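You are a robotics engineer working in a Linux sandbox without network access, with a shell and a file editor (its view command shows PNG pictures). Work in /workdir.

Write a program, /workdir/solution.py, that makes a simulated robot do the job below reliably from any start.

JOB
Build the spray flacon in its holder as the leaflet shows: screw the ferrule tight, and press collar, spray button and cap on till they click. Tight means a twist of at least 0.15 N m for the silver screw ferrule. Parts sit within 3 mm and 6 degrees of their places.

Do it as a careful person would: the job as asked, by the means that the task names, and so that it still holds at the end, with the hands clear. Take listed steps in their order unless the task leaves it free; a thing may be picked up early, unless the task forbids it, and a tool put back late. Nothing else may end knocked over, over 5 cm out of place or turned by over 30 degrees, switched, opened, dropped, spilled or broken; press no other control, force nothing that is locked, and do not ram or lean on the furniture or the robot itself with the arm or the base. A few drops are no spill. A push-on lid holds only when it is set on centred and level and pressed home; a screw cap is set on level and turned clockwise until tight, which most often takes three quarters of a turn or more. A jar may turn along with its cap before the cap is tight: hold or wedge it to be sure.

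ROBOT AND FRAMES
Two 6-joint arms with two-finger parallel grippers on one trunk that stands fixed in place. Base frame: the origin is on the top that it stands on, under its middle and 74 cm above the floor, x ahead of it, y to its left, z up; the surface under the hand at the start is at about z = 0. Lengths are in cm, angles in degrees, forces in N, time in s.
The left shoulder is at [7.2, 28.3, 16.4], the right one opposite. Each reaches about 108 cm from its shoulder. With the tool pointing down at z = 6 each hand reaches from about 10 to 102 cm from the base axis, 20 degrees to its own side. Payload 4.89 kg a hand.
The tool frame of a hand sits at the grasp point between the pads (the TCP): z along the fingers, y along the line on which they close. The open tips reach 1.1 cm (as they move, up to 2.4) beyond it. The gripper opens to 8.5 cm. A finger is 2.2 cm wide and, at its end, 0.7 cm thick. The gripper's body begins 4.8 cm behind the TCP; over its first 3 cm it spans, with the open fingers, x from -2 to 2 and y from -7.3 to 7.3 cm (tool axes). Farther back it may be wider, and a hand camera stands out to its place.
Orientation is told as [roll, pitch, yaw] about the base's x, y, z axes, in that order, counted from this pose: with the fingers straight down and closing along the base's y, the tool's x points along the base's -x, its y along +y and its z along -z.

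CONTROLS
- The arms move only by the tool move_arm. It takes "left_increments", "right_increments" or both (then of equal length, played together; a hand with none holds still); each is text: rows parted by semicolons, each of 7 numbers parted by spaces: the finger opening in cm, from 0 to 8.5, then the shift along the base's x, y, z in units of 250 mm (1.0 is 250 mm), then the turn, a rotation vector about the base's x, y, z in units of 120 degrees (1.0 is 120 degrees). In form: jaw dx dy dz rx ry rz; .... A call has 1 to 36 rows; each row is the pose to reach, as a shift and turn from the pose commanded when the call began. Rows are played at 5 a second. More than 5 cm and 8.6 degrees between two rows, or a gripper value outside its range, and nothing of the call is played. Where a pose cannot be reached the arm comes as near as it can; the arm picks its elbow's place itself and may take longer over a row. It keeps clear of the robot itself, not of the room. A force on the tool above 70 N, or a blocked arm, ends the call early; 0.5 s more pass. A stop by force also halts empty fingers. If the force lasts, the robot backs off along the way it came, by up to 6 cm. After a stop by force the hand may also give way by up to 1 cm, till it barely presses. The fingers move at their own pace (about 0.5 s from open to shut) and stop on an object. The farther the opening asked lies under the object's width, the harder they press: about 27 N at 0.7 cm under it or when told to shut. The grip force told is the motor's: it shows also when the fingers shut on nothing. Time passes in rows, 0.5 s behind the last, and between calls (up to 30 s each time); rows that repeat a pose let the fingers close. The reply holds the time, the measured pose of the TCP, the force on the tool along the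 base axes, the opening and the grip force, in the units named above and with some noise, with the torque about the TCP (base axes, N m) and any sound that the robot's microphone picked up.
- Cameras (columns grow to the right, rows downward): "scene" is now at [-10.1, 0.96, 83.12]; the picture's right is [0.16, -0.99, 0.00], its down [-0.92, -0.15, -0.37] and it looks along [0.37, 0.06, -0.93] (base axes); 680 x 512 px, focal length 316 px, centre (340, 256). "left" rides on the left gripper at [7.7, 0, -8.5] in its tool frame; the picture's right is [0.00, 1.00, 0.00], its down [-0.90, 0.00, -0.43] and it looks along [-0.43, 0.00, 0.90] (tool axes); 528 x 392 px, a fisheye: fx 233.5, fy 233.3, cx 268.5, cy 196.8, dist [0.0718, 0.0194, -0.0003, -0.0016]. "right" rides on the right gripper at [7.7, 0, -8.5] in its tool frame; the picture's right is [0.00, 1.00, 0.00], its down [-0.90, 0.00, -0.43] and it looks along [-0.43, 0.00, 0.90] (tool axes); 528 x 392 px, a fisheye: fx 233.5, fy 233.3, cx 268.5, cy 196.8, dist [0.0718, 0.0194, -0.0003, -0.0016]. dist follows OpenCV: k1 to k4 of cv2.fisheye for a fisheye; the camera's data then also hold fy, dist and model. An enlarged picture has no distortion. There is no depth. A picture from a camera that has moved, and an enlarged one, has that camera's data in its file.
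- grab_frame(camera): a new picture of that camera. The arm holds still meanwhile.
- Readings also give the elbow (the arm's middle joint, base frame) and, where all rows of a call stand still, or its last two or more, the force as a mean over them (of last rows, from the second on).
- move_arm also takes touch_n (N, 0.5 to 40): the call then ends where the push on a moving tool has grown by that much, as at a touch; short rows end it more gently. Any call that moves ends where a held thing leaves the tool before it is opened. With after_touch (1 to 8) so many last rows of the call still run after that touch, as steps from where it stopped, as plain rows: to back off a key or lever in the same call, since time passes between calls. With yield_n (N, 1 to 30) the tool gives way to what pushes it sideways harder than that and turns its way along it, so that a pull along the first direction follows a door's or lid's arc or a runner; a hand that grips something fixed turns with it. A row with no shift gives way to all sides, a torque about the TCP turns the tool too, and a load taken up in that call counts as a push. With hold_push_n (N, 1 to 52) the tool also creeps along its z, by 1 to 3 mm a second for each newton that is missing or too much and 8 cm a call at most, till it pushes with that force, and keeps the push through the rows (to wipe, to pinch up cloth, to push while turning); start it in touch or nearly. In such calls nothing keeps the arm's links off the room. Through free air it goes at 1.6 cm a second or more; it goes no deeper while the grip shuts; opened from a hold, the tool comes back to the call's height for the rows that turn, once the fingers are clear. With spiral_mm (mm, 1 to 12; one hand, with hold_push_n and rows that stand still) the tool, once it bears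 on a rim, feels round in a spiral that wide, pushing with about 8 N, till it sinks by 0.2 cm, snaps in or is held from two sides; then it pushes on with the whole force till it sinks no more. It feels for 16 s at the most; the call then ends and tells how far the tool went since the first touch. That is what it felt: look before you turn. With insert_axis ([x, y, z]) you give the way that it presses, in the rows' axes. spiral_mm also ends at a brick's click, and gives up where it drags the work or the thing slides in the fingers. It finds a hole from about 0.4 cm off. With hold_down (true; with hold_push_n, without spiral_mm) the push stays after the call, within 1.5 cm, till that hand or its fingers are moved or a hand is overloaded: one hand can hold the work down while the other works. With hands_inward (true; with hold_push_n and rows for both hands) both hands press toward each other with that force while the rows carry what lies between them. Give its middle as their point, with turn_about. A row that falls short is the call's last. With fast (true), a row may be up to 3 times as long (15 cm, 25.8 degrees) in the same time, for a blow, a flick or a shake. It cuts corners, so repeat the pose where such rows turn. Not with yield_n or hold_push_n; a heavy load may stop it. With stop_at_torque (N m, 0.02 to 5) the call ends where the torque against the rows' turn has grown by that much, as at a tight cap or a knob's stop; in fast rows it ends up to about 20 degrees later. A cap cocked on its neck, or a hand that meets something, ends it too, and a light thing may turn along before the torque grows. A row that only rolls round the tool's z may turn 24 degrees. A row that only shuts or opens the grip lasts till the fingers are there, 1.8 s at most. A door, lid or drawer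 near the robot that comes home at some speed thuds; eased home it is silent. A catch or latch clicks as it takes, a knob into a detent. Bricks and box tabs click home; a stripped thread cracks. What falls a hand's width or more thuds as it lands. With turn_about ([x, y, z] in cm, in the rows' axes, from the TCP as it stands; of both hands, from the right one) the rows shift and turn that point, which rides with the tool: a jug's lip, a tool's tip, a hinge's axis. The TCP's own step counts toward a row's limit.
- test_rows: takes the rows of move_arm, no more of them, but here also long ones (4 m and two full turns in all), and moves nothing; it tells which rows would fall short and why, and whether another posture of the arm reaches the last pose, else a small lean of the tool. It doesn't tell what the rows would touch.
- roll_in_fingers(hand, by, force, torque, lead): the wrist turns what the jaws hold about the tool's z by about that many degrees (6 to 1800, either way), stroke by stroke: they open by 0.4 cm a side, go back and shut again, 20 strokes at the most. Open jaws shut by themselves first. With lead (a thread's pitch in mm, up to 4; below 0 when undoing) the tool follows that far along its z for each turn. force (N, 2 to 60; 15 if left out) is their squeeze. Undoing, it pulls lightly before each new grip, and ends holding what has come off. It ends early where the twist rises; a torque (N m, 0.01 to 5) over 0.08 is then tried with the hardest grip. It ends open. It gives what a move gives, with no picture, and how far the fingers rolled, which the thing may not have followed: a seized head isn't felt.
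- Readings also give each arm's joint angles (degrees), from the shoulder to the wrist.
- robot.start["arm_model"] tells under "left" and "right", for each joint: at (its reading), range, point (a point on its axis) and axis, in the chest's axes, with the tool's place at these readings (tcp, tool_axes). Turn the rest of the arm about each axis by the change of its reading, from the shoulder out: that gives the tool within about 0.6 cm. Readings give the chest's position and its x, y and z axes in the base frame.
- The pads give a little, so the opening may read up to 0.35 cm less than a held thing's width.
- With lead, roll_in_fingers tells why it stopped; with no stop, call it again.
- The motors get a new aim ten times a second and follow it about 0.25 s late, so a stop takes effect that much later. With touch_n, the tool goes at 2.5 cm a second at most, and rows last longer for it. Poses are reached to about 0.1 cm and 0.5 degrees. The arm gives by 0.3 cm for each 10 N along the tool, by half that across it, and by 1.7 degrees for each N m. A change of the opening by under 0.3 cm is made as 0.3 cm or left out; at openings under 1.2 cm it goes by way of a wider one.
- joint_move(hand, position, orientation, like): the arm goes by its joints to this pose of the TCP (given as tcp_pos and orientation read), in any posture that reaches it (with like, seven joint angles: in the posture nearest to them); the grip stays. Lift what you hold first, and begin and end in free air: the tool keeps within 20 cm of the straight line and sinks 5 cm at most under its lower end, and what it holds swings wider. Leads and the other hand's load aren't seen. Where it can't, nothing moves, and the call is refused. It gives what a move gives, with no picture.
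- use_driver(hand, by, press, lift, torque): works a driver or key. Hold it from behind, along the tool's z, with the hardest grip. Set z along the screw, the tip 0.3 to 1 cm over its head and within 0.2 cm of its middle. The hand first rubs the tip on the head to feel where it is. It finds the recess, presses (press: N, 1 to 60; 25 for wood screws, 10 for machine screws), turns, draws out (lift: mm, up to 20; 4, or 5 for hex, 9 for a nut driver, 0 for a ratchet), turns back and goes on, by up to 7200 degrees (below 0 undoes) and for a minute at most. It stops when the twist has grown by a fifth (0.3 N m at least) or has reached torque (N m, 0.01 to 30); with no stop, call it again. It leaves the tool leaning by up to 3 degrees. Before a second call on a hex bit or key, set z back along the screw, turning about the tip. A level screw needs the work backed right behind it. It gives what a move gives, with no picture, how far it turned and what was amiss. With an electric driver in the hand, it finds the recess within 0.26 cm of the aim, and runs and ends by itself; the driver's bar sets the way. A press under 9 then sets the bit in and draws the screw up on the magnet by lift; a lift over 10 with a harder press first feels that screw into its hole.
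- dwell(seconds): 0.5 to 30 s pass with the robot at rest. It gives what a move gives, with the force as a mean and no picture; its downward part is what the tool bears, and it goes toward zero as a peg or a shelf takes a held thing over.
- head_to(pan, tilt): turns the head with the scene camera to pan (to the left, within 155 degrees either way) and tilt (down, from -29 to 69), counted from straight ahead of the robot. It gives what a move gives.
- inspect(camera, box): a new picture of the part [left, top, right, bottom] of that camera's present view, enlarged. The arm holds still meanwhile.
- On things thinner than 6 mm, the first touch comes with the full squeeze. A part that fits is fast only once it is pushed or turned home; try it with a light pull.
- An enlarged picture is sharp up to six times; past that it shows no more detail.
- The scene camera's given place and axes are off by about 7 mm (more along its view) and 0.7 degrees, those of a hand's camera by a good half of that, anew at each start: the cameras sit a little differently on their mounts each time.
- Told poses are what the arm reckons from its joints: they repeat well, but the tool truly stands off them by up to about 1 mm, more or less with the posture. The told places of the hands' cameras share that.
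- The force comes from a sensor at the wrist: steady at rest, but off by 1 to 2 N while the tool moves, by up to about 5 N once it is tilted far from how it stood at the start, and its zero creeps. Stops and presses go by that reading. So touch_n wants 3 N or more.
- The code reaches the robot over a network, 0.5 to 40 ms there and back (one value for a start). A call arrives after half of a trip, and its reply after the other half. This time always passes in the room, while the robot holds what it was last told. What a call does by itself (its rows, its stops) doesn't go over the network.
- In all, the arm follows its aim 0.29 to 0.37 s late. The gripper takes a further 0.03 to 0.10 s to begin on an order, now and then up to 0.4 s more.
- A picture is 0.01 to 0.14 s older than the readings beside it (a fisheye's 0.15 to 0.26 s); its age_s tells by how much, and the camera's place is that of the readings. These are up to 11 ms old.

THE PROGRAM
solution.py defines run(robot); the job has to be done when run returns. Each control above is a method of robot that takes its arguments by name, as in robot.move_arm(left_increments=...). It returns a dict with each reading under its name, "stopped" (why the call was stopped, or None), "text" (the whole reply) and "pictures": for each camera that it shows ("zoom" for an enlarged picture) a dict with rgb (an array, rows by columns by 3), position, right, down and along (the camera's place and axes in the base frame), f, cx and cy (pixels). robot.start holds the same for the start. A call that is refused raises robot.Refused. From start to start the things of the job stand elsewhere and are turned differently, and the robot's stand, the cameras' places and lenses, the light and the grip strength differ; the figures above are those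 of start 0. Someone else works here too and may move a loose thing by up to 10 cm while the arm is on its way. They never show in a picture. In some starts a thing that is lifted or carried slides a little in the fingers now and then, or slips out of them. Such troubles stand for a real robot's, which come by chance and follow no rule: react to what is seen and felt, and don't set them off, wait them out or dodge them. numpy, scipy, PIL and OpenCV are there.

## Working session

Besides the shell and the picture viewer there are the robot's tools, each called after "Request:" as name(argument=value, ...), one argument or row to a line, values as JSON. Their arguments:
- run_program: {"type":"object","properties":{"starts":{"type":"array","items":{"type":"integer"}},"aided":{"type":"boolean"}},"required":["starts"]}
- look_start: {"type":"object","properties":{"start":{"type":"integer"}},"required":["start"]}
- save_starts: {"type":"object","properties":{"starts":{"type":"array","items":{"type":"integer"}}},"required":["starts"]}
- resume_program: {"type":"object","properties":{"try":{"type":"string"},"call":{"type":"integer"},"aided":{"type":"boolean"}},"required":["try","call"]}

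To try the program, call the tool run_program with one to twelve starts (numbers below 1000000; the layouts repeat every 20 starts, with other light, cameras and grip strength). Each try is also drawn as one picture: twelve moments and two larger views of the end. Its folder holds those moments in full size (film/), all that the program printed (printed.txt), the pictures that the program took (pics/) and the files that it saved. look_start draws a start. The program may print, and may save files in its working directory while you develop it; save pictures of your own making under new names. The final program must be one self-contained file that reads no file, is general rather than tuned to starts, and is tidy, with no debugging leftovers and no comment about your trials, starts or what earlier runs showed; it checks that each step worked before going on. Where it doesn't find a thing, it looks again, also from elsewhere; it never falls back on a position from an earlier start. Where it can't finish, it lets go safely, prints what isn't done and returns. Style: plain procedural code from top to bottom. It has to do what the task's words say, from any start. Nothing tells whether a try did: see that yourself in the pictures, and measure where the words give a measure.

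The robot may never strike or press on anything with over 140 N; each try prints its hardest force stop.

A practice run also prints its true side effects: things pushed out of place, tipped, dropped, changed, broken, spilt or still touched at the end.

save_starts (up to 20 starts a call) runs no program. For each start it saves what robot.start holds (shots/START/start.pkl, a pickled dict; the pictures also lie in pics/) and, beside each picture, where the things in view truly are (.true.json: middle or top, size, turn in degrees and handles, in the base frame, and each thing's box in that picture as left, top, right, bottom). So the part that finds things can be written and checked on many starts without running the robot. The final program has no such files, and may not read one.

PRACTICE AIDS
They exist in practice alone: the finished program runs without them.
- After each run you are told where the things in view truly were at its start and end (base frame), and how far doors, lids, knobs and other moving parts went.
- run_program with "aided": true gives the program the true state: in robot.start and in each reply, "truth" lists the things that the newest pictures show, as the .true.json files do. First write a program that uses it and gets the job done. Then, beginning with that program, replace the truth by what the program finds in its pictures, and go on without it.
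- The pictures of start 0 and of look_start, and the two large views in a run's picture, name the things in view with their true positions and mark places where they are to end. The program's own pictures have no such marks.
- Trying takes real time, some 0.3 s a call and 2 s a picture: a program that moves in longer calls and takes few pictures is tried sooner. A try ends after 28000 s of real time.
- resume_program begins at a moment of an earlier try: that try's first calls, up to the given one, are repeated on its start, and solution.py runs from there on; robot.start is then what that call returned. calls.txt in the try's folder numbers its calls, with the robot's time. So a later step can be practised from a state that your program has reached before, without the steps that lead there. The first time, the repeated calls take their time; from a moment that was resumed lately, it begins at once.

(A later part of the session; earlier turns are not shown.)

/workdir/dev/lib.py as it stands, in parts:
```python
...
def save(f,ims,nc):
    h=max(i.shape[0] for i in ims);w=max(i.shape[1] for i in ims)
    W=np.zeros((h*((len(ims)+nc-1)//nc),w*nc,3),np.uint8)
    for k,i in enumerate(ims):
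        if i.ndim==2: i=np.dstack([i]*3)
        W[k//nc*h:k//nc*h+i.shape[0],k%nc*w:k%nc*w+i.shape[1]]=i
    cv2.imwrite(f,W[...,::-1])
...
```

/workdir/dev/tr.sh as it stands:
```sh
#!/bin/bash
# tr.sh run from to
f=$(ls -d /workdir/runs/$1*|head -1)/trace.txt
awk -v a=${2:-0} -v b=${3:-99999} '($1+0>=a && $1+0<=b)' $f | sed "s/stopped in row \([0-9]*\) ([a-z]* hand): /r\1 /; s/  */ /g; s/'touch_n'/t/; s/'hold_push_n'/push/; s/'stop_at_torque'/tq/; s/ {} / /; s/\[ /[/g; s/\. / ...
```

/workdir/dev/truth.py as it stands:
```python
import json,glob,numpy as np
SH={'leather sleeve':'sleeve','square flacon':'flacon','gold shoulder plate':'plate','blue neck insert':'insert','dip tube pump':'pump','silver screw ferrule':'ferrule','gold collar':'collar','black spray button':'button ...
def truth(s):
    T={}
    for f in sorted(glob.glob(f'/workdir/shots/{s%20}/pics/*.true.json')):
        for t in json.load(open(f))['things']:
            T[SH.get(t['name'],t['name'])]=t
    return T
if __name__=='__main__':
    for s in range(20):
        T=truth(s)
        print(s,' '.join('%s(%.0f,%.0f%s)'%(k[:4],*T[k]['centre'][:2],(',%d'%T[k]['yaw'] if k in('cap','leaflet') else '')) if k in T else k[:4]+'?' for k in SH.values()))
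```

View /workdir/pics/m2.png

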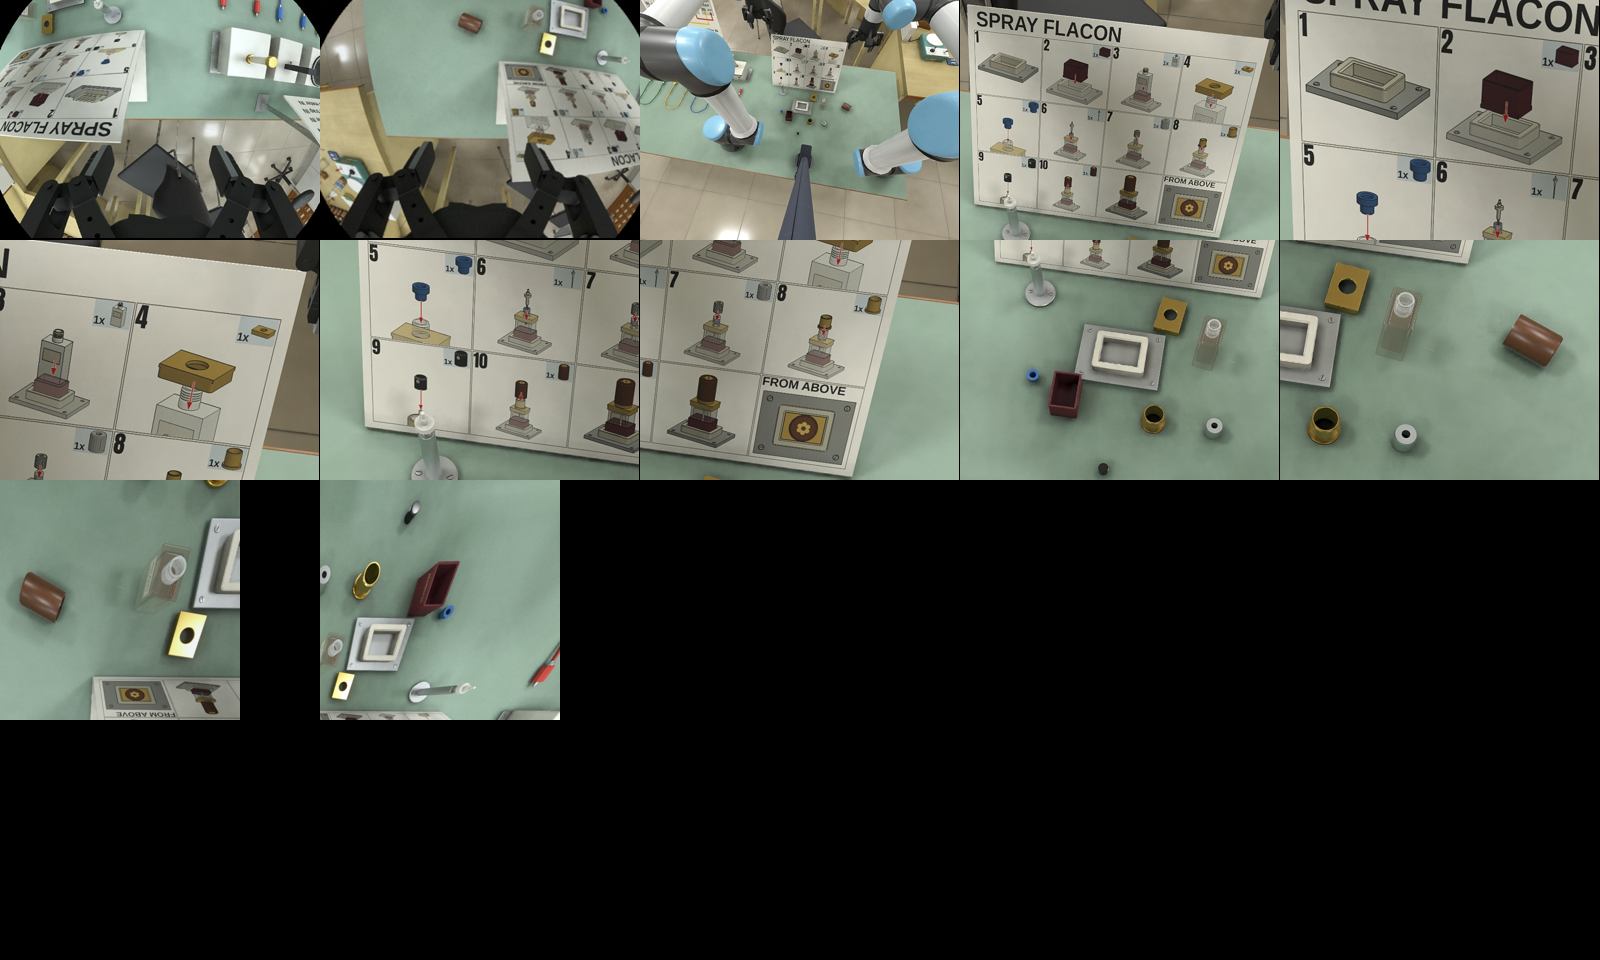

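```bash
cd /workdir && cat dev/show.py dev/lib.py; grep -n "look #" runs/027_start117/trace.txt | sed -n 10,30p | cut -c1-140; grep -n "look #" runs/027_start102/trace.txt | sed -n 10,26p | cut -c1-140
```

```text
exec(open('/workdir/dev/lib.py').read())
# show.py run:i[:name[:halfcm]] ...
ims=[]
for a in sys.argv[1:]:
    p=a.split(':'); L=getrun(p[0]); l=L[int(p[1])]; v=getview(l); im=v['rgb']
    if len(p)>2:
        tr=[t for t in l['truth'] if p[2] in t['name']]
        c3=np.array(tr[0]['centre']) if tr else l['things'][p[2]][1]; h=float(p[3]) if len(p)>3 else 4
        c=project(v,c3); k=200/h/scale(v,c3)
        im=cv2.warpAffine(im,np.float32([[k,0,200-c[0]*k],[0,k,200-c[1]*k]]),(400,400),flags=cv2.INTER_CUBIC)
    else: im=cv2.resize(im,(533,400))
    ims.append(label(im,a[4:]))
save('/workdir/pics/show.png',ims,4)
import sys,glob,json,pickle,time
sys.path.insert(0,'/workdir/dev')
from truth import truth
for f in sorted(glob.glob('/workdir/src/*.py')): exec(compile(open(f).read(),f,'exec'))
np.set_printoptions(suppress=True,linewidth=200,precision=3)
def load(f):
    d=json.load(open(f[:-4]+'.json')); d={k:(np.array(v) if isinstance(v,list) else v) for k,v in d.items()}
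    d['rgb']=cv2.imread(f)[...,::-1].copy(); return d
def overlay(view,things,sc=2,im=None,col=(255,0,0),others=()):
    if im is None: im=cv2.resize(view['rgb'],None,fx=sc,fy=sc,interpolation=cv2.INTER_CUBIC)
    for t in things:
        for u in project(view,edges(t,view['eye'],others)[0]): 
            if abs(u).max()<5000: cv2.circle(im,(int((u[0]+.5)*sc*16-8),int((u[1]+.5)*sc*16-8)),14,col,-1,cv2.LINE_AA,4)
    return im
def save(f,ims,nc):
    h=max(i.shape[0] for i in ims);w=max(i.shape[1] for i in ims)
    W=np.zeros((h*((len(ims)+nc-1)//nc),w*nc,3),np.uint8)
    for k,i in enumerate(ims):
        if i.ndim==2: i=np.dstack([i]*3)
        W[k//nc*h:k//nc*h+i.shape[0],k%nc*w:k%nc*w+i.shape[1]]=i
    cv2.imwrite(f,W[...,::-1])
def true_thing(n,t):
    R=turn('z',t['yaw'])
    if n=='cap' and t['tilt']>45: R=R@turn('y',-90)
    z={'cap':1.95,'pump':5.75}.get(n,length(n)/2)
    return (n,np.array([*t['centre'][:2],z]),R)
def getrun(d):
    d=glob.glob(f'/workdir/runs/{d}*')[0]
    L=pickle.load(open(d+'/log.pkl','rb'))['log']; F=sorted(glob.glob(d+'/pics/*_zoom.png'))[-len(L):]
    for l,f in zip(L,F): l['file']=f
    if '015_' in d:
        off=np.mean([l['told'][0]-(l['tool'][0]+l['tool'][1]@[7.7,0,-8.5]) for l in L],0)
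        for l in L:
            l['told']=(l['told'][0]-off,l['told'][1])
            l['things']={k:(t[0],t[1]-off*[1,1,0],t[2]) for k,t in l['things'].items()}
    return L
def getview(l):
    d=load(l['file']); d['position']=l['told'][0]
    return dict(make_view(d,l['mount']),robot=[('palm',l['tool'][0]-5*l['tool'][1][:,2],l['tool'][1])]+getfingers(l)+[(n,np.r_[xy,length(n)/2],np.eye(3)) for n,xy in (('mast',(0,0)),('arm base',(6,42)),('arm base',(6,-42)))])
def getfingers(l):
    p,R=l['tool']; w=l['width']
    return [('finger',p+R@[0,s*(w/2+.35),tip_reach(w)-2],R) for s in(-1,1)]
def inhand(l):
    p,R=l['tool']; n,m,Q=l['held']; return (n,p+R@m,R@Q)
def label(im,s):
    im=np.ascontiguousarray(im); cv2.putText(im,s,(4,16),0,.55,(0,0,0),3); cv2.putText(im,s,(4,16),0,.55,(255,255,0),1); return im
37:  68.0 look #9 calibrate
39:  71.5 look #10 calibrate
41:  77.2 look #11 calibrate
45:  84.4 look #12 approach ('leather sleeve', [23.7, -21.1, 1.8], 0)
50:  88.1 look #13 between_fingers
57:  93.2 look #14 measure_in_hand
67: 102.0 look #15 check_seat
75: 121.8 look #16 approach ('square flacon', [19.8, 28.3, 4.5], 0)
80: 126.7 look #17 between_fingers
87: 132.0 look #18 measure_in_hand
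96: 140.1 look #19 check_seat
101: 143.5 look #20 approach ('gold shoulder plate', [9.0, -5.4, 0.6], 0)
106: 147.1 look #21 between_fingers
113: 153.3 look #22 measure_in_hand
118: 158.6 look #23 measure_in_hand
125: 163.3 look #24 measure_in_hand
132: 168.0 look #25 measure_in_hand
139: 172.7 look #26 measure_in_hand
150: 180.0 look #27 check_seat
155: 183.3 look #28 approach ('blue neck insert', [16.4, 8.4, 0.8], 0)
160: 186.7 look #29 between_fingers
37:  71.5 look #9 calibrate
39:  75.1 look #10 calibrate
41:  80.9 look #11 calibrate
48: 105.8 look #12 approach ('leather sleeve', [22.4, 23.4, 1.8], 0)
53: 109.8 look #13 between_fingers
60: 116.6 look #14 measure_in_hand
70: 125.2 look #15 check_seat
75: 130.7 look #16 approach ('square flacon', [28.1, 10.6, 4.5], 0)
80: 135.9 look #17 between_fingers
87: 141.0 look #18 measure_in_hand
96: 149.7 look #19 check_seat
101: 153.2 look #20 approach ('gold shoulder plate', [19.3, 7.3, 0.6], 0)
106: 157.0 look #21 between_fingers
113: 162.9 look #22 measure_in_hand
122: 171.3 look #23 check_seat
130: 192.0 look #24 approach ('blue neck insert', [27.4, -19.0, 0.8], 0)
135: 195.5 look #25 between_fingers
```

```bash
cd /workdir && python dev/show.py 027_start117:13:sleeve:4 027_start117:14:sleeve:4 027_start117:17:flacon:5 027_start117:18:flacon:5 027_start102:13:sleeve:4 027_start102:14:sleeve:4 027_start102:17:flacon:5 027_start102:18:flacon:5 && python - <<'E'
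from PIL import Image
a=Image.open('/workdir/pics/show.png')
b=Image.open('/workdir/runs/002_start0/pics/003_zoom.png').convert('RGB'); c=Image.open('/workdir/runs/002_start0/pics/005_zoom.png').convert('RGB')
m=Image.new('RGB',(1600,800+b.size[1])); m.paste(a,(0,0)); m.paste(b,(0,800)); m.paste(c,(800,800)); m.save('/workdir/pics/m2.png')
E
sed -n 105,152p runs/027_start117/trace.txt | sed 's/  */ /g' | cut -c1-200
```

```text
 147.1 mv r [ 9.04 -5.4 2.49 146.88 0. ] {'touch_n': 6} [9.07, -5.41, 2.46] [0.0, -0.3, 146.7] F [0.2, -0.1, 1.2] T 0.0 w 5.32 0.0 
 147.1 look #21 between_fingers
 147.1 refine between_fingers 0.72 plate@[ 8.94 -5.33 0.6 ] y147.0 t0.0 d [-0.07 0.02 0. ]
 147.1 between_fingers (plate@[ 9.04 -5.4 0.6 ] y146.9 t0.0) -> plate@[ 8.94 -5.33 0.6 ] y147.0 t0.0
 149.1 mv r {'jaw': 0} [9.07, -5.41, 2.47] [0.0, -0.3, 146.7] F [-0.2, -0.1, 1.0] T 0.0 w 3.88 35.0 
 149.9 mv r [ 9.04 -5.4 3.99 146.88 0. ] {} [9.06, -5.44, 3.98] [0.0, -0.3, 146.7] F [0.1, -0.2, 0.0] T -0.01 w 3.88 34.3 
 149.9 pick_up (plate) -> True
 153.3 mv r [28.1 -3.77 14.17 88.67 0. ] {} [28.21, -3.79, 14.15] [-0.1, -0.1, 88.4] F [-0.4, 0.0, -0.2] T -0.01 w 3.88 35.0 
 153.3 look #22 measure_in_hand
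 153.3 in hand plate@[28.19 -3.64 12.14] y89.2 t0.2 d [-0.03 0. -0.14] dyaw 0.6 above 4.04 [([28.1, -3.8, 12.3], 0, 89.0)]
 154.8 mv r [28.13 -3.77 14.17 88.12 0. ] {} [28.2, -3.79, 14.15] [-0.1, -0.1, 88.0] F [-0.3, 0.1, 0.3] T -0.01 w 3.88 34.8 
 157.4 mv r [28.13 -3.77 9.53 88.12 0. ] {'touch_n': 5} STOP [28.11, -3.69, 11.8] [-0.1, -0.1, 87.9] F [0.3, -0.3, 1.6] T 0.0 w 3.88 34.2 ['stopped in row 11 (right hand): TOUCH; ']
 158.6 mv r [28.13 -3.77 9.51 88.12 0. ] {'touch_n': 9} STOP [28.14, -3.69, 11.71] [-0.1, 0.0, 87.9] F [-0.3, 0.3, 0.5] T -0.01 w 3.88 34.7 ['stopped in row 3 (right hand): TOUCH; ']
 158.6 look #23 measure_in_hand
 158.6 in hand plate@[28.14 -3.55 9.73] y88.4 t0.3 d [ 0.02 -0. 0.02] dyaw -0.3 above 1.63 [([28.1, -3.7, 9.8], 0, 88.0)]
 158.6 sink (plate) -> False
 159.7 mv r [28.13 -3.77 12.01 88.12 0. ] {} [28.12, -3.75, 12.06] [-0.1, -0.1, 88.0] F [0.4, 0.0, 0.4] T -0.01 w 3.88 34.7 
 160.9 mv r [28.1 -3.77 12.01 88.12 0. ] {} [28.12, -3.76, 12.06] [-0.1, -0.1, 87.9] F [-0.2, 0.1, 0.5] T -0.01 w 3.88 35.0 
 162.1 mv r [28.1 -3.77 9.43 88.12 0. ] {'touch_n': 5} STOP [28.08, -3.74, 11.81] [-0.1, -0.1, 88.4] F [0.2, 0.3, 1.4] T 0.0 w 3.88 34.9 ['stopped in row 3 (right hand): TOUCH; ']
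 163.3 mv r [28.1 -3.77 9.48 88.12 0. ] {'touch_n': 9} STOP [28.1, -3.72, 11.76] [-0.1, -0.1, 88.5] F [0.3, 0.5, 0.4] T -0.01 w 3.88 34.8 ['stopped in row 3 (right hand): TOUCH; ']
 163.3 look #24 measure_in_hand
 163.3 in hand plate@[28.09 -3.57 9.69] y88.2 t0.2 d [-0.01 0. -0.09] dyaw -0.9 above 1.59 [([28.1, -3.7, 9.9], 0, 89.0)]
 163.3 sink (plate) -> False
 164.4 mv r [28.1 -3.77 12.06 88.12 0. ] {} [28.02, -3.7, 12.08] [-0.1, -0.1, 88.5] F [0.1, -0.3, -0.1] T -0.02 w 3.88 34.6 
 165.6 mv r [28.21 -3.77 12.06 88.12 0. ] {} [28.12, -3.71, 12.06] [-0.1, -0.1, 88.4] F [0.4, -0.1, -0.3] T -0.01 w 3.88 34.9 
 166.9 mv r [28.21 -3.77 9.57 88.12 0. ] {'touch_n': 5} STOP [28.31, -3.73, 11.81] [0.2, 0.3, 88.1] F [0.3, 0.3, 0.7] T -0.01 w 3.88 34.9 ['stopped in row 4 (right hand): TOUCH; ']
 168.0 mv r [28.21 -3.77 9.57 88.12 0. ] {'touch_n': 9} STOP [28.3, -3.73, 11.81] [0.2, 0.3, 88.0] F [0.4, 0.2, 1.7] T -0.01 w 3.88 34.2 ['stopped in row 3 (right hand): TOUCH; ']
 168.0 look #25 measure_in_hand
 168.0 in hand plate@[28.28 -3.6 9.79] y87.8 t0.6 d [-0.01 0. 0.05] dyaw 0.1 above 1.69 [([28.3, -3.7, 9.9], 1, 88.0)]
 168.0 sink (plate) -> False
 169.2 mv r [28.21 -3.77 12.11 88.12 0. ] {} [28.32, -3.77, 12.11] [0.2, 0.3, 88.0] F [-0.1, -0.1, 0.0] T -0.02 w 3.88 34.8 
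 170.4 mv r [28.02 -3.77 12.11 88.12 0. ] {} [28.11, -3.78, 12.09] [0.2, 0.3, 88.0] F [0.8, 0.1, 0.0] T -0.01 w 3.88 34.8 
 171.5 mv r [28.02 -3.77 9.54 88.12 0. ] {'touch_n': 5} STOP [27.98, -3.8, 11.79] [-0.2, -0.2, 88.0] F [0.7, 0.3, 1.5] T 0.0 w 3.88 34.7 ['stopped in row 3 (right hand): TOUCH; ']
 172.7 mv r [28.02 -3.77 9.52 88.12 0. ] {'touch_n': 9} STOP [28.04, -3.78, 11.79] [-0.2, -0.2, 88.0] F [0.5, 0.1, 2.0] T -0.01 w 3.88 35.0 ['stopped in row 3 (right hand): TOUCH; ']
 172.7 look #26 measure_in_hand
 172.7 in hand plate@[28. -3.63 9.81] y87.8 t0.2 d [-0.03 0. 0.04] dyaw -0.0 above 1.71 [([28.0, -3.7, 9.9], 0, 88.0)]
 172.7 sink (plate) -> False
 173.9 mv r [28.02 -3.77 12.09 88.12 0. ] {} [28.03, -3.76, 12.09] [-0.2, -0.2, 88.0] F [0.4, -0.1, -0.1] T -0.01 w 3.88 34.8 
 175.1 mv r [28.15 -3.67 12.09 88.12 0. ] {} [28.11, -3.67, 12.06] [-0.2, -0.2, 88.0] F [-0.1, -0.1, -0.1] T -0.01 w 3.88 34.3 
 177.6 mv r [28.15 -3.67 9.51 88.12 0. ] {'touch_n': 5} STOP [28.18, -3.62, 10.03] [0.2, 0.3, 88.6] F [-0.4, 0.4, 1.5] T 0.01 w 3.88 34.4 ['stopped in row 9 (right hand): TOUCH; ']
 177.6 sink (plate) -> True
 177.6 find_seat (plate, 88.12) -> True
 177.6 put_on (plate) -> True
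 178.8 mv r {'jaw': 5.279999999999999} [28.18, -3.73, 10.0] [0.2, 0.3, 88.6] F [0.1, 0.0, 0.6] T 0.0 w 5.32 0.0 
 180.0 mv r [28.15 -3.67 14.53 88.12 0. ] {} [28.13, -3.7, 14.53] [0.2, 0.3, 88.6] F [-0.2, 0.1, 0.4] T -0.02 w 5.32 0.0 
 180.0 look #27 check_seat
 180.0 refine check_seat 0.75 plate@[28.14 -3.64 8.1 ] y88.9 t0.0 d [-0.04 0.02 0. ]
 180.0 check_seat (plate) -> True
```

View /workdir/pics/m2.png

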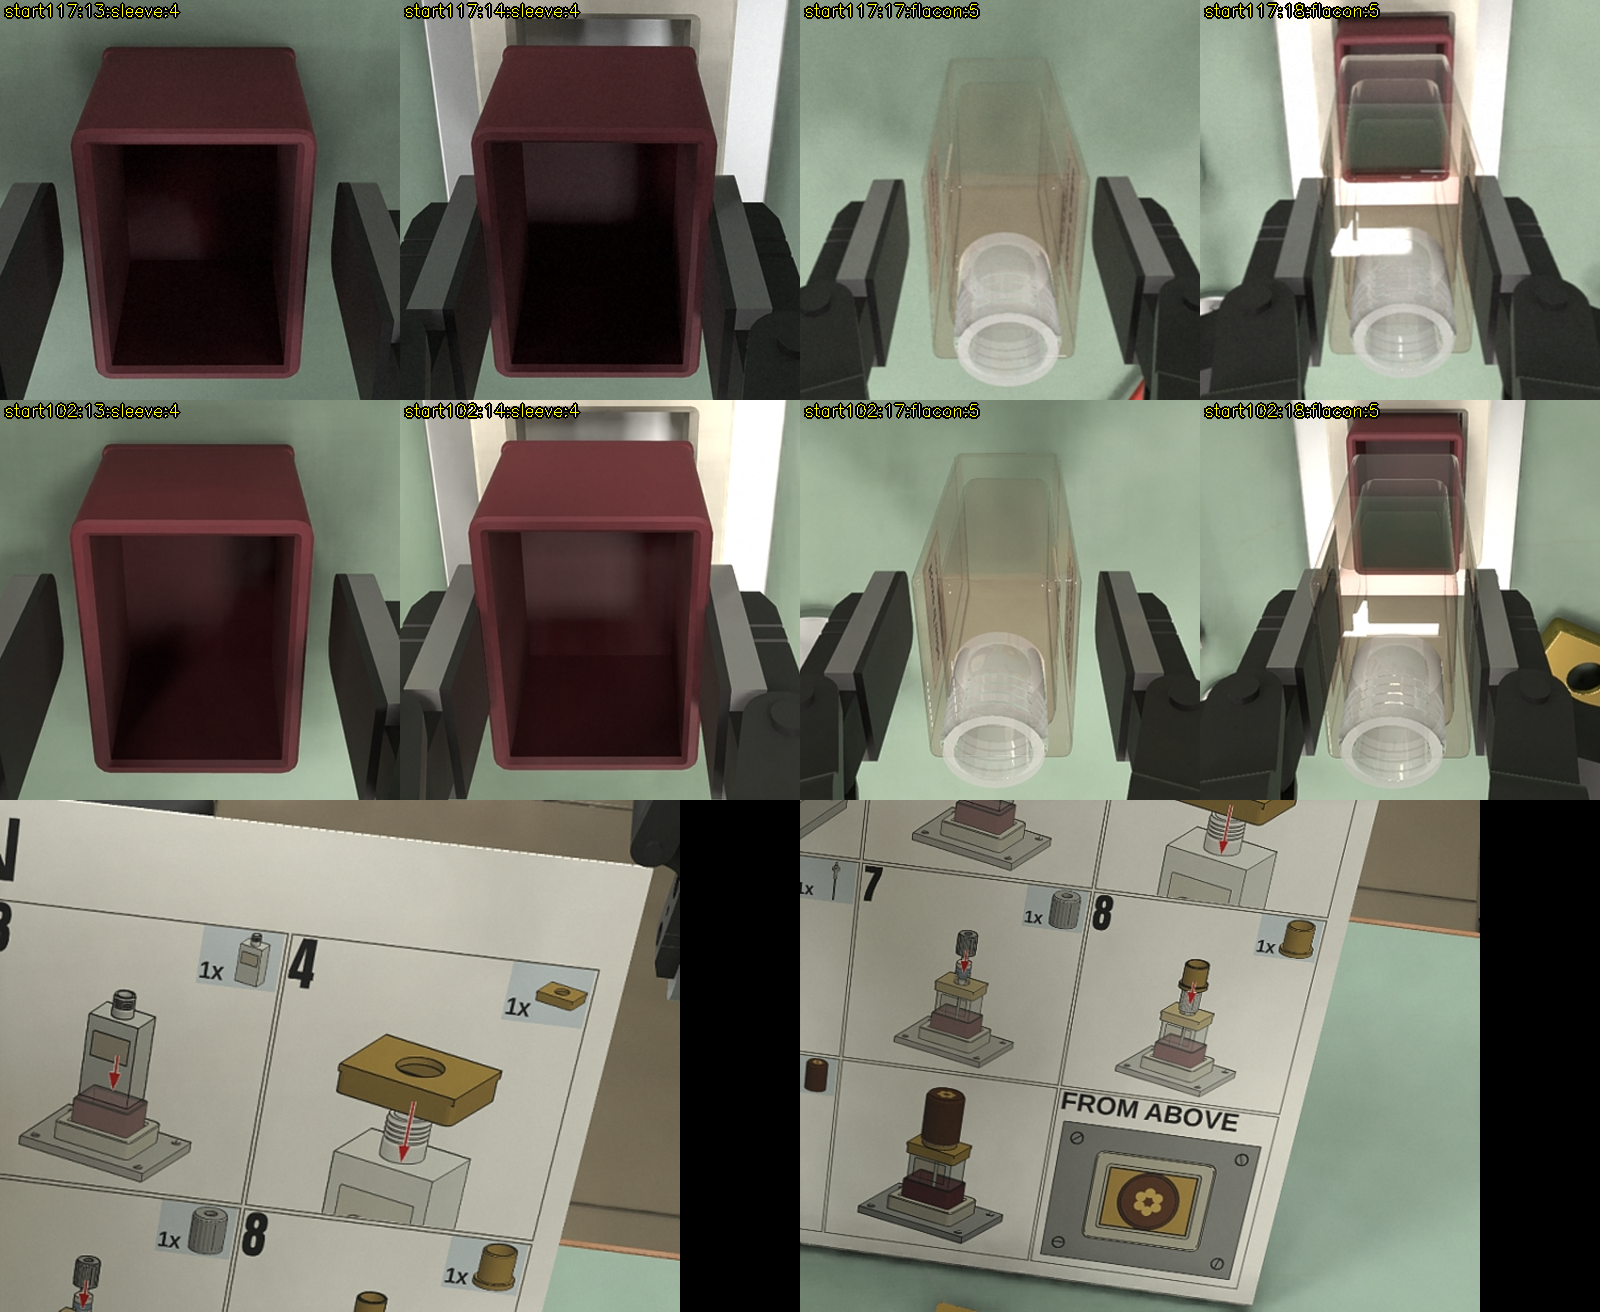

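```bash
cd /workdir && for r in runs/02[1-7]*; do s=$(grep -o "sink ([a-z]*) -> False\|find_seat ([a-z]*.*False\|spiral" $r/trace.txt | sed 's/ -> False//' | uniq -c | tr -s ' \n' ' '); echo "$(basename $r) $s"; done; grep calibrated runs/027*/trace.txt | cut -c1-200
```

```text
021_start60 
021_start66 
021_start67 
021_start68 
021_start70 
021_start72 
022_start53 
022_start54  1 sink (flacon) 
022_start55 
022_start56 
023_start53 
023_start54  2 sink (plate) 1 sink (ferrule) 
023_start57  6 sink (plate) 1 spiral 2 sink (ferrule) 
023_start58 
024_start73 
024_start78 
024_start79 
024_start82 
024_start83 
024_start85  1 sink (cap) 
025_start61 
025_start64 
025_start69 
025_start71  6 sink (ferrule) 1 spiral 1 sink (ferrule) 1 find_seat (ferrule, 189.27) 
025_start74 
025_start75 
025_start76 
025_start77 
026_start69 
026_start71 
026_start75 
026_start76 
026_start77 
026_start80 
026_start86 
026_start87  6 sink (flacon) 1 spiral 
027_start102 
027_start103 
027_start104 
027_start109  1 sink (ferrule) 
027_start117  4 sink (plate) 
027_start119 
runs/027_start102/trace.txt:  36.0 calibrated right [ 0.55  0.3  -0.13 -0.27 -0.08 -0.04] holder@[27.97 -3.47  1.18] y90.0 t0.0
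runs/027_start102/trace.txt:  80.9 calibrated left [ 0.21 -0.28  0.12  0.26  0.24 -0.16] holder@[27.98 -3.48  1.18] y90.1 t0.0
runs/027_start103/trace.txt:  34.2 calibrated right [ 0.14  0.19 -0.69 -0.15  0.23  0.29] holder@[28.    6.51  1.18] y89.9 t0.0
runs/027_start103/trace.txt:  78.3 calibrated left [-0.34 -0.06  0.56 -0.21  0.13  0.4 ] holder@[28.    6.5   1.18] y89.9 t0.0
runs/027_start104/trace.txt:  34.8 calibrated right [ 0.09 -0.04 -0.31 -0.07  0.24 -0.43] holder@[27.98 -3.47  1.18] y90.1 t0.0
runs/027_start104/trace.txt:  77.5 calibrated left [ 0.11 -0.15  0.77 -0.1  -0.13 -0.21] holder@[27.97 -3.5   1.18] y90.0 t0.0
runs/027_start109/trace.txt:  35.9 calibrated right [ 0.32  0.17  0.26  0.2  -0.02 -0.23] holder@[23.03 -8.4   1.18] y90.4 t0.0
runs/027_start109/trace.txt:  82.0 calibrated left [ 0.03  0.16 -0.16  0.23  0.44  0.11] holder@[23.01 -8.48  1.18] y90.2 t0.0
runs/027_start117/trace.txt:  36.2 calibrated right [-0.2   0.36 -0.26 -0.28 -0.46  0.68] holder@[28.06 -3.51  1.18] y90.0 t0.0
runs/027_start117/trace.txt:  77.2 calibrated left [ 0.44 -0.08 -0.07 -0.47  0.15  0.08] holder@[27.97 -3.51  1.18] y89.9 t0.0
runs/027_start119/trace.txt:  34.2 calibrated right [-0.44 -0.03  1.17  0.01 -0.18  0.2 ] holder@[27.97  6.47  1.18] y90.1 t0.0
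runs/027_start119/trace.txt:  81.5 calibrated left [-0.32  0.14  0.61  0.07  0.02 -0.35] holder@[27.99  6.45  1.18] y89.9 t0.0
```

```bash
cd /workdir && dev/tr.sh 027_start102 400 515 170 | grep -v "refine\|leaning" | sed 's/ F \[.*\] T [-0-9.]*//'
```

```text
 400.9 mv l [27.98 -3.47 19.58 9.73 0] [27.96, -3.45, 19.59] [-0.1, -0.1, 9.8] w 2.75 0.0 
 400.9 look #45 check_seat
 400.9 check_seat (button) -> True
 400.9 unreachable left [28.28 -41.07 2.96 42.73 0]
 400.9 choose_grasp (cap@[28.76 -40.63 1.93] y42.7 t90.0) -> ([28.28 -41.07 2.96 -137.27 0], 3.90)
 406.9 mv l [28.28 -41.07 9.35 -137.27 0] [28.35, -41.11, 9.32] [0.3, 0.0, -137.2] w 5.38 0.2 
 406.9 look #46 approach ('walnut cap', [28.8, -40.6, 1.9], 90)
 406.9 sight (view, cap) -> (0.76, cap@[28.74 -40.65 1.93] y43.9 t90.0)
 408.7 mv l [31.22 -38.36 9.35 -137.27 0] [31.17, -38.34, 9.35] [0.0, 0.3, -137.2] w 5.38 0.0 
 408.7 look #47 open_end_checked
 408.7 open_end_checked (cap@[28.74 -40.65 1.93] y43.9 t90.0) -> cap@[28.76 -40.69 1.93] y44.5 t90.0
 408.7 relocate (left, cap@[28.76 -40.69 1.93] y44.5 t90.0, ()) -> False
 408.7 relocate (right, cap@[28.76 -40.69 1.93] y44.5 t90.0, ()) -> False
 408.7 choose_grasp (cap@[28.76 -40.69 1.93] y44.5 t90.0) -> ([28.29 -41.15 2.96 -135.45 0], 3.90)
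 419.0 mv l [28.29 -41.15 6.69 -135.45 0] [28.29, -41.11, 6.67] [0.0, 0.2, -135.7] w 5.38 0.0 
 421.8 mv l [28.29 -41.15 2.96 -135.45 0] {t: 6} [28.31, -41.14, 3.0] [0.0, 0.2, -135.7] w 5.38 0.0 
 421.8 look #48 between_fingers
 421.8 between_fingers (cap@[28.76 -40.69 1.93] y44.5 t90.0) -> cap@[28.79 -40.7 1.93] y44.9 t90.0
 423.4 mv l {'jaw': 0} [28.31, -41.14, 3.01] [0.0, 0.2, -135.7] w 3.84 31.0 
 424.5 mv l [28.29 -41.15 6.96 -135.45 0] [28.32, -41.14, 6.91] [0.0, 0.2, -135.7] w 3.84 30.5 
 427.1 mv l [19.35 -26 4.46 -180 0] [19.35, -26.04, 4.5] [-0.2, -0.2, -179.8] w 3.84 31.2 
 429.1 mv l [19.35 -26 1.96 -180 0] {t: 4} STOP [19.33, -25.98, 3.0] [0.1, 0.1, 179.9] w 3.84 31.1 ['r8 TOUCH; ']
 430.5 mv l {'jaw': 5.3} [19.33, -25.98, 2.99] [0.1, 0.1, 179.9] w 5.31 0.0 
 432.0 mv l [19.35 -26 8.35 -180 0] [19.34, -25.99, 8.36] [0.1, 0.1, 179.9] w 5.31 0.1 
 432.0 relocate (left, cap@[28.76 -40.69 1.93] y44.5 t90.0, ((0, [28.29 -41.15 2.96 -135.45 0], 3.90, 0.00))) -> True
 432.0 pick_up (cap) -> False
 432.0 choose_grasp (cap@[19.98 -25.98 1.93] y0.5 t89.9) -> ([19.33 -25.99 2.97 -179.52 0], 3.90)
 433.8 mv l [19.33 -25.99 9.36 -179.52 0] [19.35, -25.99, 9.38] [0.1, 0.1, -179.6] w 5.31 0.0 
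 433.8 look #49 approach ('walnut cap', [20.1, -26.3, 1.9], 90)
 433.8 sight (view, cap) -> (0.74, cap@[19.96 -26.22 1.93] y-0.7 t89.9)
 435.5 mv l [23.33 -25.95 9.36 -179.52 0] [23.34, -25.95, 9.34] [0.0, 0.1, -179.6] w 5.31 0.0 
 435.5 look #50 open_end_checked
 435.5 open_end_checked (cap@[19.96 -26.22 1.93] y-0.7 t89.9) -> cap@[19.95 -26.24 1.93] y0.3 t89.9
 435.5 unreachable left [18.4 -26.24 2.45 -179.74 59.95]
 435.5 unreachable left [16.78 6.45 3.77 30 59.95]
 448.1 mv l [18.78 -26.24 6.7 0.26 -29.95] [18.81, -26.25, 6.73] [-0.2, -30.2, 0.3] w 5.31 0.0 
 450.9 mv l [18.78 -26.24 2.83 0.26 -29.95] {t: 6} [18.79, -26.24, 2.84] [-0.2, -30.2, 0.2] w 5.31 0.1 
 450.9 look #51 between_fingers
 450.9 between_fingers (cap@[19.95 -26.24 1.93] y0.3 t89.9) -> cap@[20.25 -26.23 1.93] y-1.0 t89.9
 453.2 mv l {'jaw': 0} [18.78, -26.25, 2.86] [-0.2, -30.3, 0.3] w 3.81 31.1 
 454.3 mv l [18.78 -26.24 6.83 0.26 -29.95] [18.79, -26.23, 6.79] [-0.2, -30.2, 0.3] w 3.81 30.2 
 459.0 mv l [16 -2.9 5.27 -90 59.95] [15.97, -2.87, 5.27] [-0.4, 59.8, -90.3] w 3.81 30.9 
 460.0 mv l [16 -2.9 2.77 -90 59.95] {t: 4} STOP [16.05, -2.87, 5.15] [-0.3, 59.8, -90.2] w 3.81 30.8 ['r3 TOUCH; ']
 461.4 mv l {'jaw': 5.3} [16.05, -2.87, 5.15] [-0.3, 59.8, -90.2] w 5.31 0.0 
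 462.9 mv l [16 -2.9 10.82 -90 59.95] [16.06, -2.95, 10.87] [-0.3, 59.8, -90.2] w 5.31 0.0 
 462.9 relocate (left, cap@[19.95 -26.24 1.93] y0.3 t89.9, ((0.00, [18.4 -26.24 2.45 -179.74 59.95], 3.90, -29.95), (0.18, [18.78 -26.24 2.83 0.26 -29.95], 3.90, 59.95)))
 462.9 pick_up (cap) -> False
 462.9 choose_grasp (cap@[16.05 -1.94 2.65] y-90.0 t1.3) -> ([16.05 -1.94 4.88 -90 0], 3.90)
 467.1 mv l [16.05 -1.94 10.79 -90 0] [15.97, -1.9, 10.82] [0.4, 0.2, -89.7] w 5.31 0.1 
 467.1 look #52 approach ('walnut cap', [16.1, 1.1, 2.6], 0)
 467.1 best_sighting ((view), cap) -> None
 467.1 sight (view, cap) -> (0.03, cap@[15.57 -1.55 2.65] y-90.0 t1.3)
 472.6 mv l [16.05 -1.94 10.79 30 0] [16.06, -1.93, 10.7] [0.0, 0.1, 30.1] w 5.31 0.1 
 472.6 look #53 approach ('walnut cap', [16.1, 1.1, 2.6], 0)
 472.6 best_sighting ((view), cap) -> None
 472.6 sight (view, cap) -> (0.00, cap@[16.81 -2.71 2.65] y-90.0 t1.3)
 472.6 unreachable left [16.05 -1.94 10.79 -210 0]
 476.6 mv l [16.05 -1.94 28 0 0] [16.05, -1.94, 27.98] [-0.1, 0.0, 0.0] w 8.51 0.0 
 476.6 look #54 overviews
 476.6 best_sighting ((view), cap) -> None
 479.2 mv l [20 -8 28 0 0] [19.96, -8.0, 27.96] [-0.1, 0.0, 0.0] w 8.51 0.0 
 479.2 look #55 overviews
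 479.2 best_sighting ((view), cap) -> None
 482.0 mv l [20 8 28 0 0] [19.98, 8.02, 27.99] [-0.2, 0.0, 0.0] w 8.51 0.1 
 482.0 look #56 overviews
 482.0 best_sighting ((view), cap) -> None
 485.5 mv l [28 -18 28 0 0] [27.98, -18.03, 27.96] [-0.1, 0.0, 0.0] w 8.51 0.0 
 485.5 look #57 overviews
 485.5 best_sighting ((view), cap) -> None
 488.3 mv l [36 0 28 0 0] [35.99, -0.03, 28.0] [-0.2, 0.0, 0.0] w 8.51 0.1 
 488.3 look #58 overviews
 488.3 best_sighting ((view), cap) -> cap@[15.96 1.1 2.6] y0.0 t0.0
 488.3 search_for (cap) -> None
 488.3 choose_grasp (cap@[15.96 1.1 2.6] y0.0 t0.0) -> ([15.96 1.1 4.84 0 0], 3.90)
 493.3 mv l [15.96 1.1 10.7 0 0] [15.95, 1.14, 10.74] [0.2, 0.0, 0.0] w 5.31 0.1 
 493.3 look #59 approach ('walnut cap', [16.1, 1.1, 2.6], 0)
 493.3 likeliest_rest (view, cap@[15.96 1.1 2.6] y0.0 t0.0, [.]) -> cap@[16.13 1.12 2.6] y0.0 t0.0
 493.3 sight (view, cap) -> (0.60, cap@[16.13 1.12 2.6] y0.0 t0.0)
 493.3 look #60 open_end_checked
 493.3 open_end_checked (cap@[16.13 1.12 2.6] y0.0 t0.0) -> cap@[16.12 1.12 2.6] y0.0 t0.0
 493.3 look #61 find_mark
 493.3 find_mark (cap) -> True
 497.1 mv l [16.13 1.12 8.04 0 0] [16.14, 1.13, 8.01] [0.2, 0.0, 0.0] w 5.31 0.1 
 499.6 mv l [16.13 1.12 4.84 0 0] {t: 6} [16.17, 1.1, 4.85] [0.2, 0.0, 0.0] w 5.31 0.0 
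 499.6 look #62 between_fingers
 499.6 between_fingers (cap@[16.12 1.12 2.6] y-12.8 t0.0) -> cap@[16.15 1.12 2.6] y-12.8 t0.0
 501.8 mv l {'jaw': 0} [16.17, 1.11, 4.86] [0.2, 0.0, 0.0] w 3.78 30.7 
 502.8 mv l [16.13 1.12 6.34 0 0] [16.17, 1.08, 6.38] [0.2, 0.0, 0.0] w 3.78 30.6 
 502.8 pick_up (cap) -> True
 505.4 mv l [28.06 -3.46 19.88 14.21 0] [28.09, -3.45, 19.91] [-0.2, -0.1, 14.3] w 3.81 30.7 
 505.4 look #63 measure_in_hand
 505.4 in hand cap@[28.07 -3.44 17.53] y1.1 t0.4 d [-0.01 0.02 -0.12] dyaw -0.3 above 5.73 [([28.0, -3.5, 17.5], 1, -90.0)]
 507.2 mv l [28.06 -3.48 19.88 14.54 0] [28.07, -3.45, 19.91] [-0.2, -0.1, 14.3] w 3.81 30.6 
 512.0 mv l [28.06 -3.48 13.75 14.54 0] {t: 5} STOP [28.07, -3.5, 14.4] [-0.1, 0.0, 14.3] w 3.81 30.7 ['r21 TOUCH; ']
 512.0 sink (cap) -> True
 512.0 find_seat (cap, 14.54) -> True
 512.0 look #64 measure_in_hand
 512.0 in hand cap@[28.03 -3.46 12.03] y0.9 t0.3 d [-0.01 0.03 0] dyaw -0.2 above 0.23 [([28.0, -3.5, 12.0], 1, -90.0)]
 512.0 turn_to_front (cap) -> True
 514.3 mv l [28.06 -3.48 13.39 14.54 0] {t: 14} STOP [28.09, -3.51, 14.26] [0.0, 0.2, 14.4] w 3.81 30.5 ['heard: snap', 'r6 TOUCH; ']
 514.3 press_home () -> True
 514.3 put_on (cap) -> True
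```

```bash
cd /workdir && dev/tr.sh 027_start103 280 325 170 | grep -v "refine\|leaning" | sed 's/ F \[.*\] T [-0-9.]*//'; echo; dev/tr.sh 027_start119 255 300 170 | grep -v "refine\|leaning" | sed 's/ F \[.*\] T [-0-9.]*//'
```

```text
 280.5 mv l [28.02 6.5 17.27 90 0] [28.02, 6.49, 17.24] [-0.1, 0.2, 89.9] w 2.88 40.9 
 285.3 mv l [28.02 6.5 11.12 90 0] {t: 5} STOP [28.01, 6.47, 11.72] [0.0, 0.2, 89.9] w 2.88 40.5 ['r21 TOUCH; ']
 285.3 sink (collar) -> True
 285.3 find_seat (collar, 90.00) -> True
 286.9 mv l [28.02 6.5 10.71 90 0] {t: 14} STOP [28.05, 6.44, 11.71] [0.0, 0.2, 90.0] w 2.88 41.0 ['r5 TOUCH; ']
 288.9 mv l [28.02 6.5 10.29 90 0] {t: 24} STOP [28.07, 6.45, 11.59] [0.0, 0.2, 89.9] w 2.88 40.2 ['heard: snap', 'r8 TOUCH; ']
 288.9 press_home () -> True
 288.9 put_on (collar) -> True
 290.2 mv l {'jaw': 4.34} [28.07, 6.45, 11.58] [0.0, 0.2, 89.9] w 4.42 0.0 
 291.8 mv l [28.02 6.5 16.32 90 0] [27.96, 6.49, 16.33] [0.0, 0.2, 89.9] w 4.42 0.0 
 291.8 look #39 check_seat
 291.8 check_seat (collar) -> True
 291.8 choose_grasp (button@[30.77 -24.31 0.66] y0.0 t0.0) -> ([30.77 -24.31 2.85 90 0], 1.38)
 296.0 mv l [30.77 -24.31 6.82 90 0] [30.84, -24.31, 6.76] [-0.1, -0.3, 89.9] w 2.82 0.2 
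 296.0 look #40 approach ('black spray button', [30.8, -24.4, 0.7], 0)
 296.0 sight (view, button) -> (0.88, button@[30.78 -24.27 0.66] y0.0 t0.0)
 296.0 look #41 find_mark
 296.0 unreachable left [30.77 -24.31 6.82 -150 0]
 300.7 mv l [30.77 -24.31 6.82 -30 0] [30.85, -24.33, 6.84] [0.0, -0.3, -29.5] w 2.82 0.1 
 300.7 look #42 find_mark
 300.7 unreachable left [30.77 -24.31 6.82 -210 0]
 303.8 mv l [30.77 -24.31 6.82 30 0] [30.74, -24.31, 6.82] [0.0, 0.0, 30.1] w 2.82 0.1 
 303.8 look #43 find_mark
 308.1 mv l [30.77 -24.31 6.82 -90 0] [30.75, -24.32, 6.81] [-0.1, -0.1, -89.9] w 2.82 0.0 
 308.1 look #44 find_mark
 308.1 find_mark (button) -> False
 308.1 pick_up (button) -> False
 308.1 choose_grasp (button@[30.78 -24.27 0.66] y0.0 t0.0) -> ([30.78 -24.27 2.85 -90 0], 1.38)
 310.5 mv l [30.78 -24.27 6.82 -90 0] [30.75, -24.32, 6.81] [-0.1, -0.1, -89.9] w 2.82 0.0 
 310.5 look #45 approach ('black spray button', [30.8, -24.4, 0.7], 0)
 310.5 likeliest_rest (view, button@[30.78 -24.27 0.66] y0.0 t0.0, [.]) -> button@[30.84 -24.43 0.66] y0.0 t0.0
 310.5 sight (view, button) -> (0.85, button@[30.84 -24.43 0.66] y0.0 t0.0)
 310.5 look #46 open_end_checked
 310.5 open_end_checked (button@[30.84 -24.43 0.66] y0.0 t0.0) -> button@[30.83 -24.42 0.66] y0.0 t0.0
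 310.5 look #47 find_mark
 316.3 mv l [30.78 -24.27 6.82 30 0] [30.78, -24.26, 6.78] [0.2, 0.2, 29.9] w 2.82 0.1 
 316.3 look #48 find_mark
 316.3 unreachable left [30.78 -24.27 6.82 -210 0]
 319.4 mv l [30.78 -24.27 6.82 -30 0] [30.79, -24.28, 6.78] [-0.1, -0.1, -29.7] w 2.82 0.1 
 319.4 look #49 find_mark
 323.8 mv l [30.78 -24.27 6.82 -150 0] [30.79, -24.29, 6.8] [0.2, 0.0, -150.1] w 2.82 0.0 
 323.8 look #50 find_mark
 323.8 find_mark (button) -> True
 323.8 choose_grasp (button@[30.83 -24.42 0.66] y41.2 t0.0, 41.20) -> ([30.83 -24.42 2.85 -135 0], 1.38)

 257.8 mv r [28.06 6.44 12.57 -86.95 0] {push: 4, tq: 0.08} STOP [28.06, 6.44, 12.33] [-0.2, 0.2, -87.1] w 2.4 43.0 
 258.7 mv r {'jaw': 3.8} [28.04, 6.43, 12.21] [-0.2, 0.2, -87.2] w 3.81 0.1 
 262.8 mv r [28.06 6.44 12.57 201.05 0] [28.04, 6.42, 12.51] [0.1, -0.3, -158.8] w 3.81 0.1 
 263.9 mv r {'jaw': 0} [28.09, 6.44, 12.53] [0.2, 0.2, -158.8] w 2.35 42.8 
 269.0 mv r [28.06 6.44 12.57 -86.95 0] {push: 4, tq: 0.08} STOP [28.06, 6.47, 12.43] [0.1, 0.4, 51.5] w 2.31 42.9 ['r20 the torque grew by the
 269.9 mv r {'jaw': 3.8} [28.06, 6.49, 12.44] [0.0, -0.2, 51.9] w 3.85 0.0 
 272.6 mv r [28.06 6.44 12.57 201.05 0] [28.06, 6.49, 12.58] [0.2, -0.3, -158.5] w 3.85 0.2 
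 273.7 mv r {'jaw': 0} [28.03, 6.4, 12.64] [-0.2, 0.3, -159.0] w 2.31 43.1 
 275.3 mv r [28.06 6.44 12.57 111.05 0] {tq: 0.22} STOP [28.0, 6.44, 12.63] [-0.2, 0.2, -168.3] w 2.31 42.8 ['r4 the torque grew by the amount a
 275.3 screw_tight () -> True
 275.3 put_on (ferrule) -> True
 276.4 mv r {'jaw': 3.8} [28.0, 6.44, 12.62] [-0.2, 0.2, -168.2] w 3.85 0.1 
 277.8 mv r [28 6.44 17.13 191.7 0] [27.99, 6.42, 17.12] [-0.2, 0.2, -168.2] w 3.85 0.1 
 277.8 look #35 check_seat
 277.8 check_seat (ferrule) -> True
 277.8 choose_grasp (collar@[26.37 -7.14 1.55] y0.0 t0.0) -> ([26.37 -7.14 2.83 195 0], 2.94)
 281.1 mv r [26.37 -7.14 8.52 195 0] [26.43, -7.15, 8.49] [0.3, 0.0, -165.1] w 4.31 0.0 
 281.1 look #36 approach ('gold collar', [26.3, -6.8, 1.6], 0)
 281.1 sight (view, collar) -> (0.79, collar@[26.26 -6.88 1.55] y0.0 t0.0)
 282.9 mv r [26.26 -6.88 5.95 195 0] [26.23, -6.87, 5.95] [-0.1, 0.0, -165.1] w 4.31 0.0 
 285.4 mv r [26.26 -6.88 2.83 195 0] {t: 6} [26.24, -6.88, 2.82] [-0.1, 0.0, -165.1] w 4.31 0.1 
 285.4 look #37 between_fingers
 285.4 between_fingers (collar@[26.26 -6.88 1.55] y0.0 t0.0) -> None
 286.7 mv r [26.26 -6.88 8.52 195 0] [26.28, -6.89, 8.51] [-0.1, 0.0, -165.2] w 4.36 0.0 
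 286.7 pick_up (collar) -> False
 286.7 choose_grasp (collar@[26.26 -6.88 1.55] y0.0 t0.0) -> ([26.26 -6.88 2.83 165 0], 2.94)
 289.6 mv r [26.26 -6.88 8.52 165 0] [26.27, -6.89, 8.5] [-0.1, 0.0, 165.0] w 4.36 0.0 
 289.6 look #38 approach ('gold collar', [33.9, -6.7, 1.6], 0)
 289.6 best_sighting ((view), collar) -> collar@[33.84 -6.75 1.55] y0.0 t0.0
 289.6 sight (view, collar) -> (0.44, collar@[33.84 -6.74 1.55] y0.0 t0.0)
 289.6 choose_grasp (collar@[33.84 -6.74 1.55] y0.0 t0.0) -> ([33.84 -6.74 2.83 165 0], 2.94)
 292.9 mv r [33.84 -6.74 8.52 165 0] [33.88, -6.76, 8.49] [-0.1, -0.1, 165.0] w 4.31 0.0 
 292.9 look #39 approach ('gold collar', [33.9, -6.7, 1.6], 0)
 292.9 sight (view, collar) -> (0.82, collar@[33.83 -6.76 1.55] y0.0 t0.0)
 294.6 mv r [33.83 -6.76 5.95 165 0] [33.8, -6.75, 5.95] [-0.1, -0.1, 165.0] w 4.31 0.0 
 297.1 mv r [33.83 -6.76 2.83 165 0] {t: 6} [33.84, -6.74, 2.84] [-0.1, -0.1, 165.0] w 4.31 0.0 
 297.1 look #40 between_fingers
 297.1 between_fingers (collar@[33.83 -6.76 1.55] y0.0 t0.0) -> collar@[33.82 -6.77 1.55] y0.0 t0.0
 298.6 mv r {'jaw': 0} [33.84, -6.74, 2.86] [-0.1, -0.1, 165.0] w 2.99 43.2 
 299.5 mv r [33.83 -6.76 4.33 165 0] [33.86, -6.72, 4.36] [-0.1, 0.0, 165.0] w 2.99 42.4 
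 299.5 pick_up (collar) -> True
```

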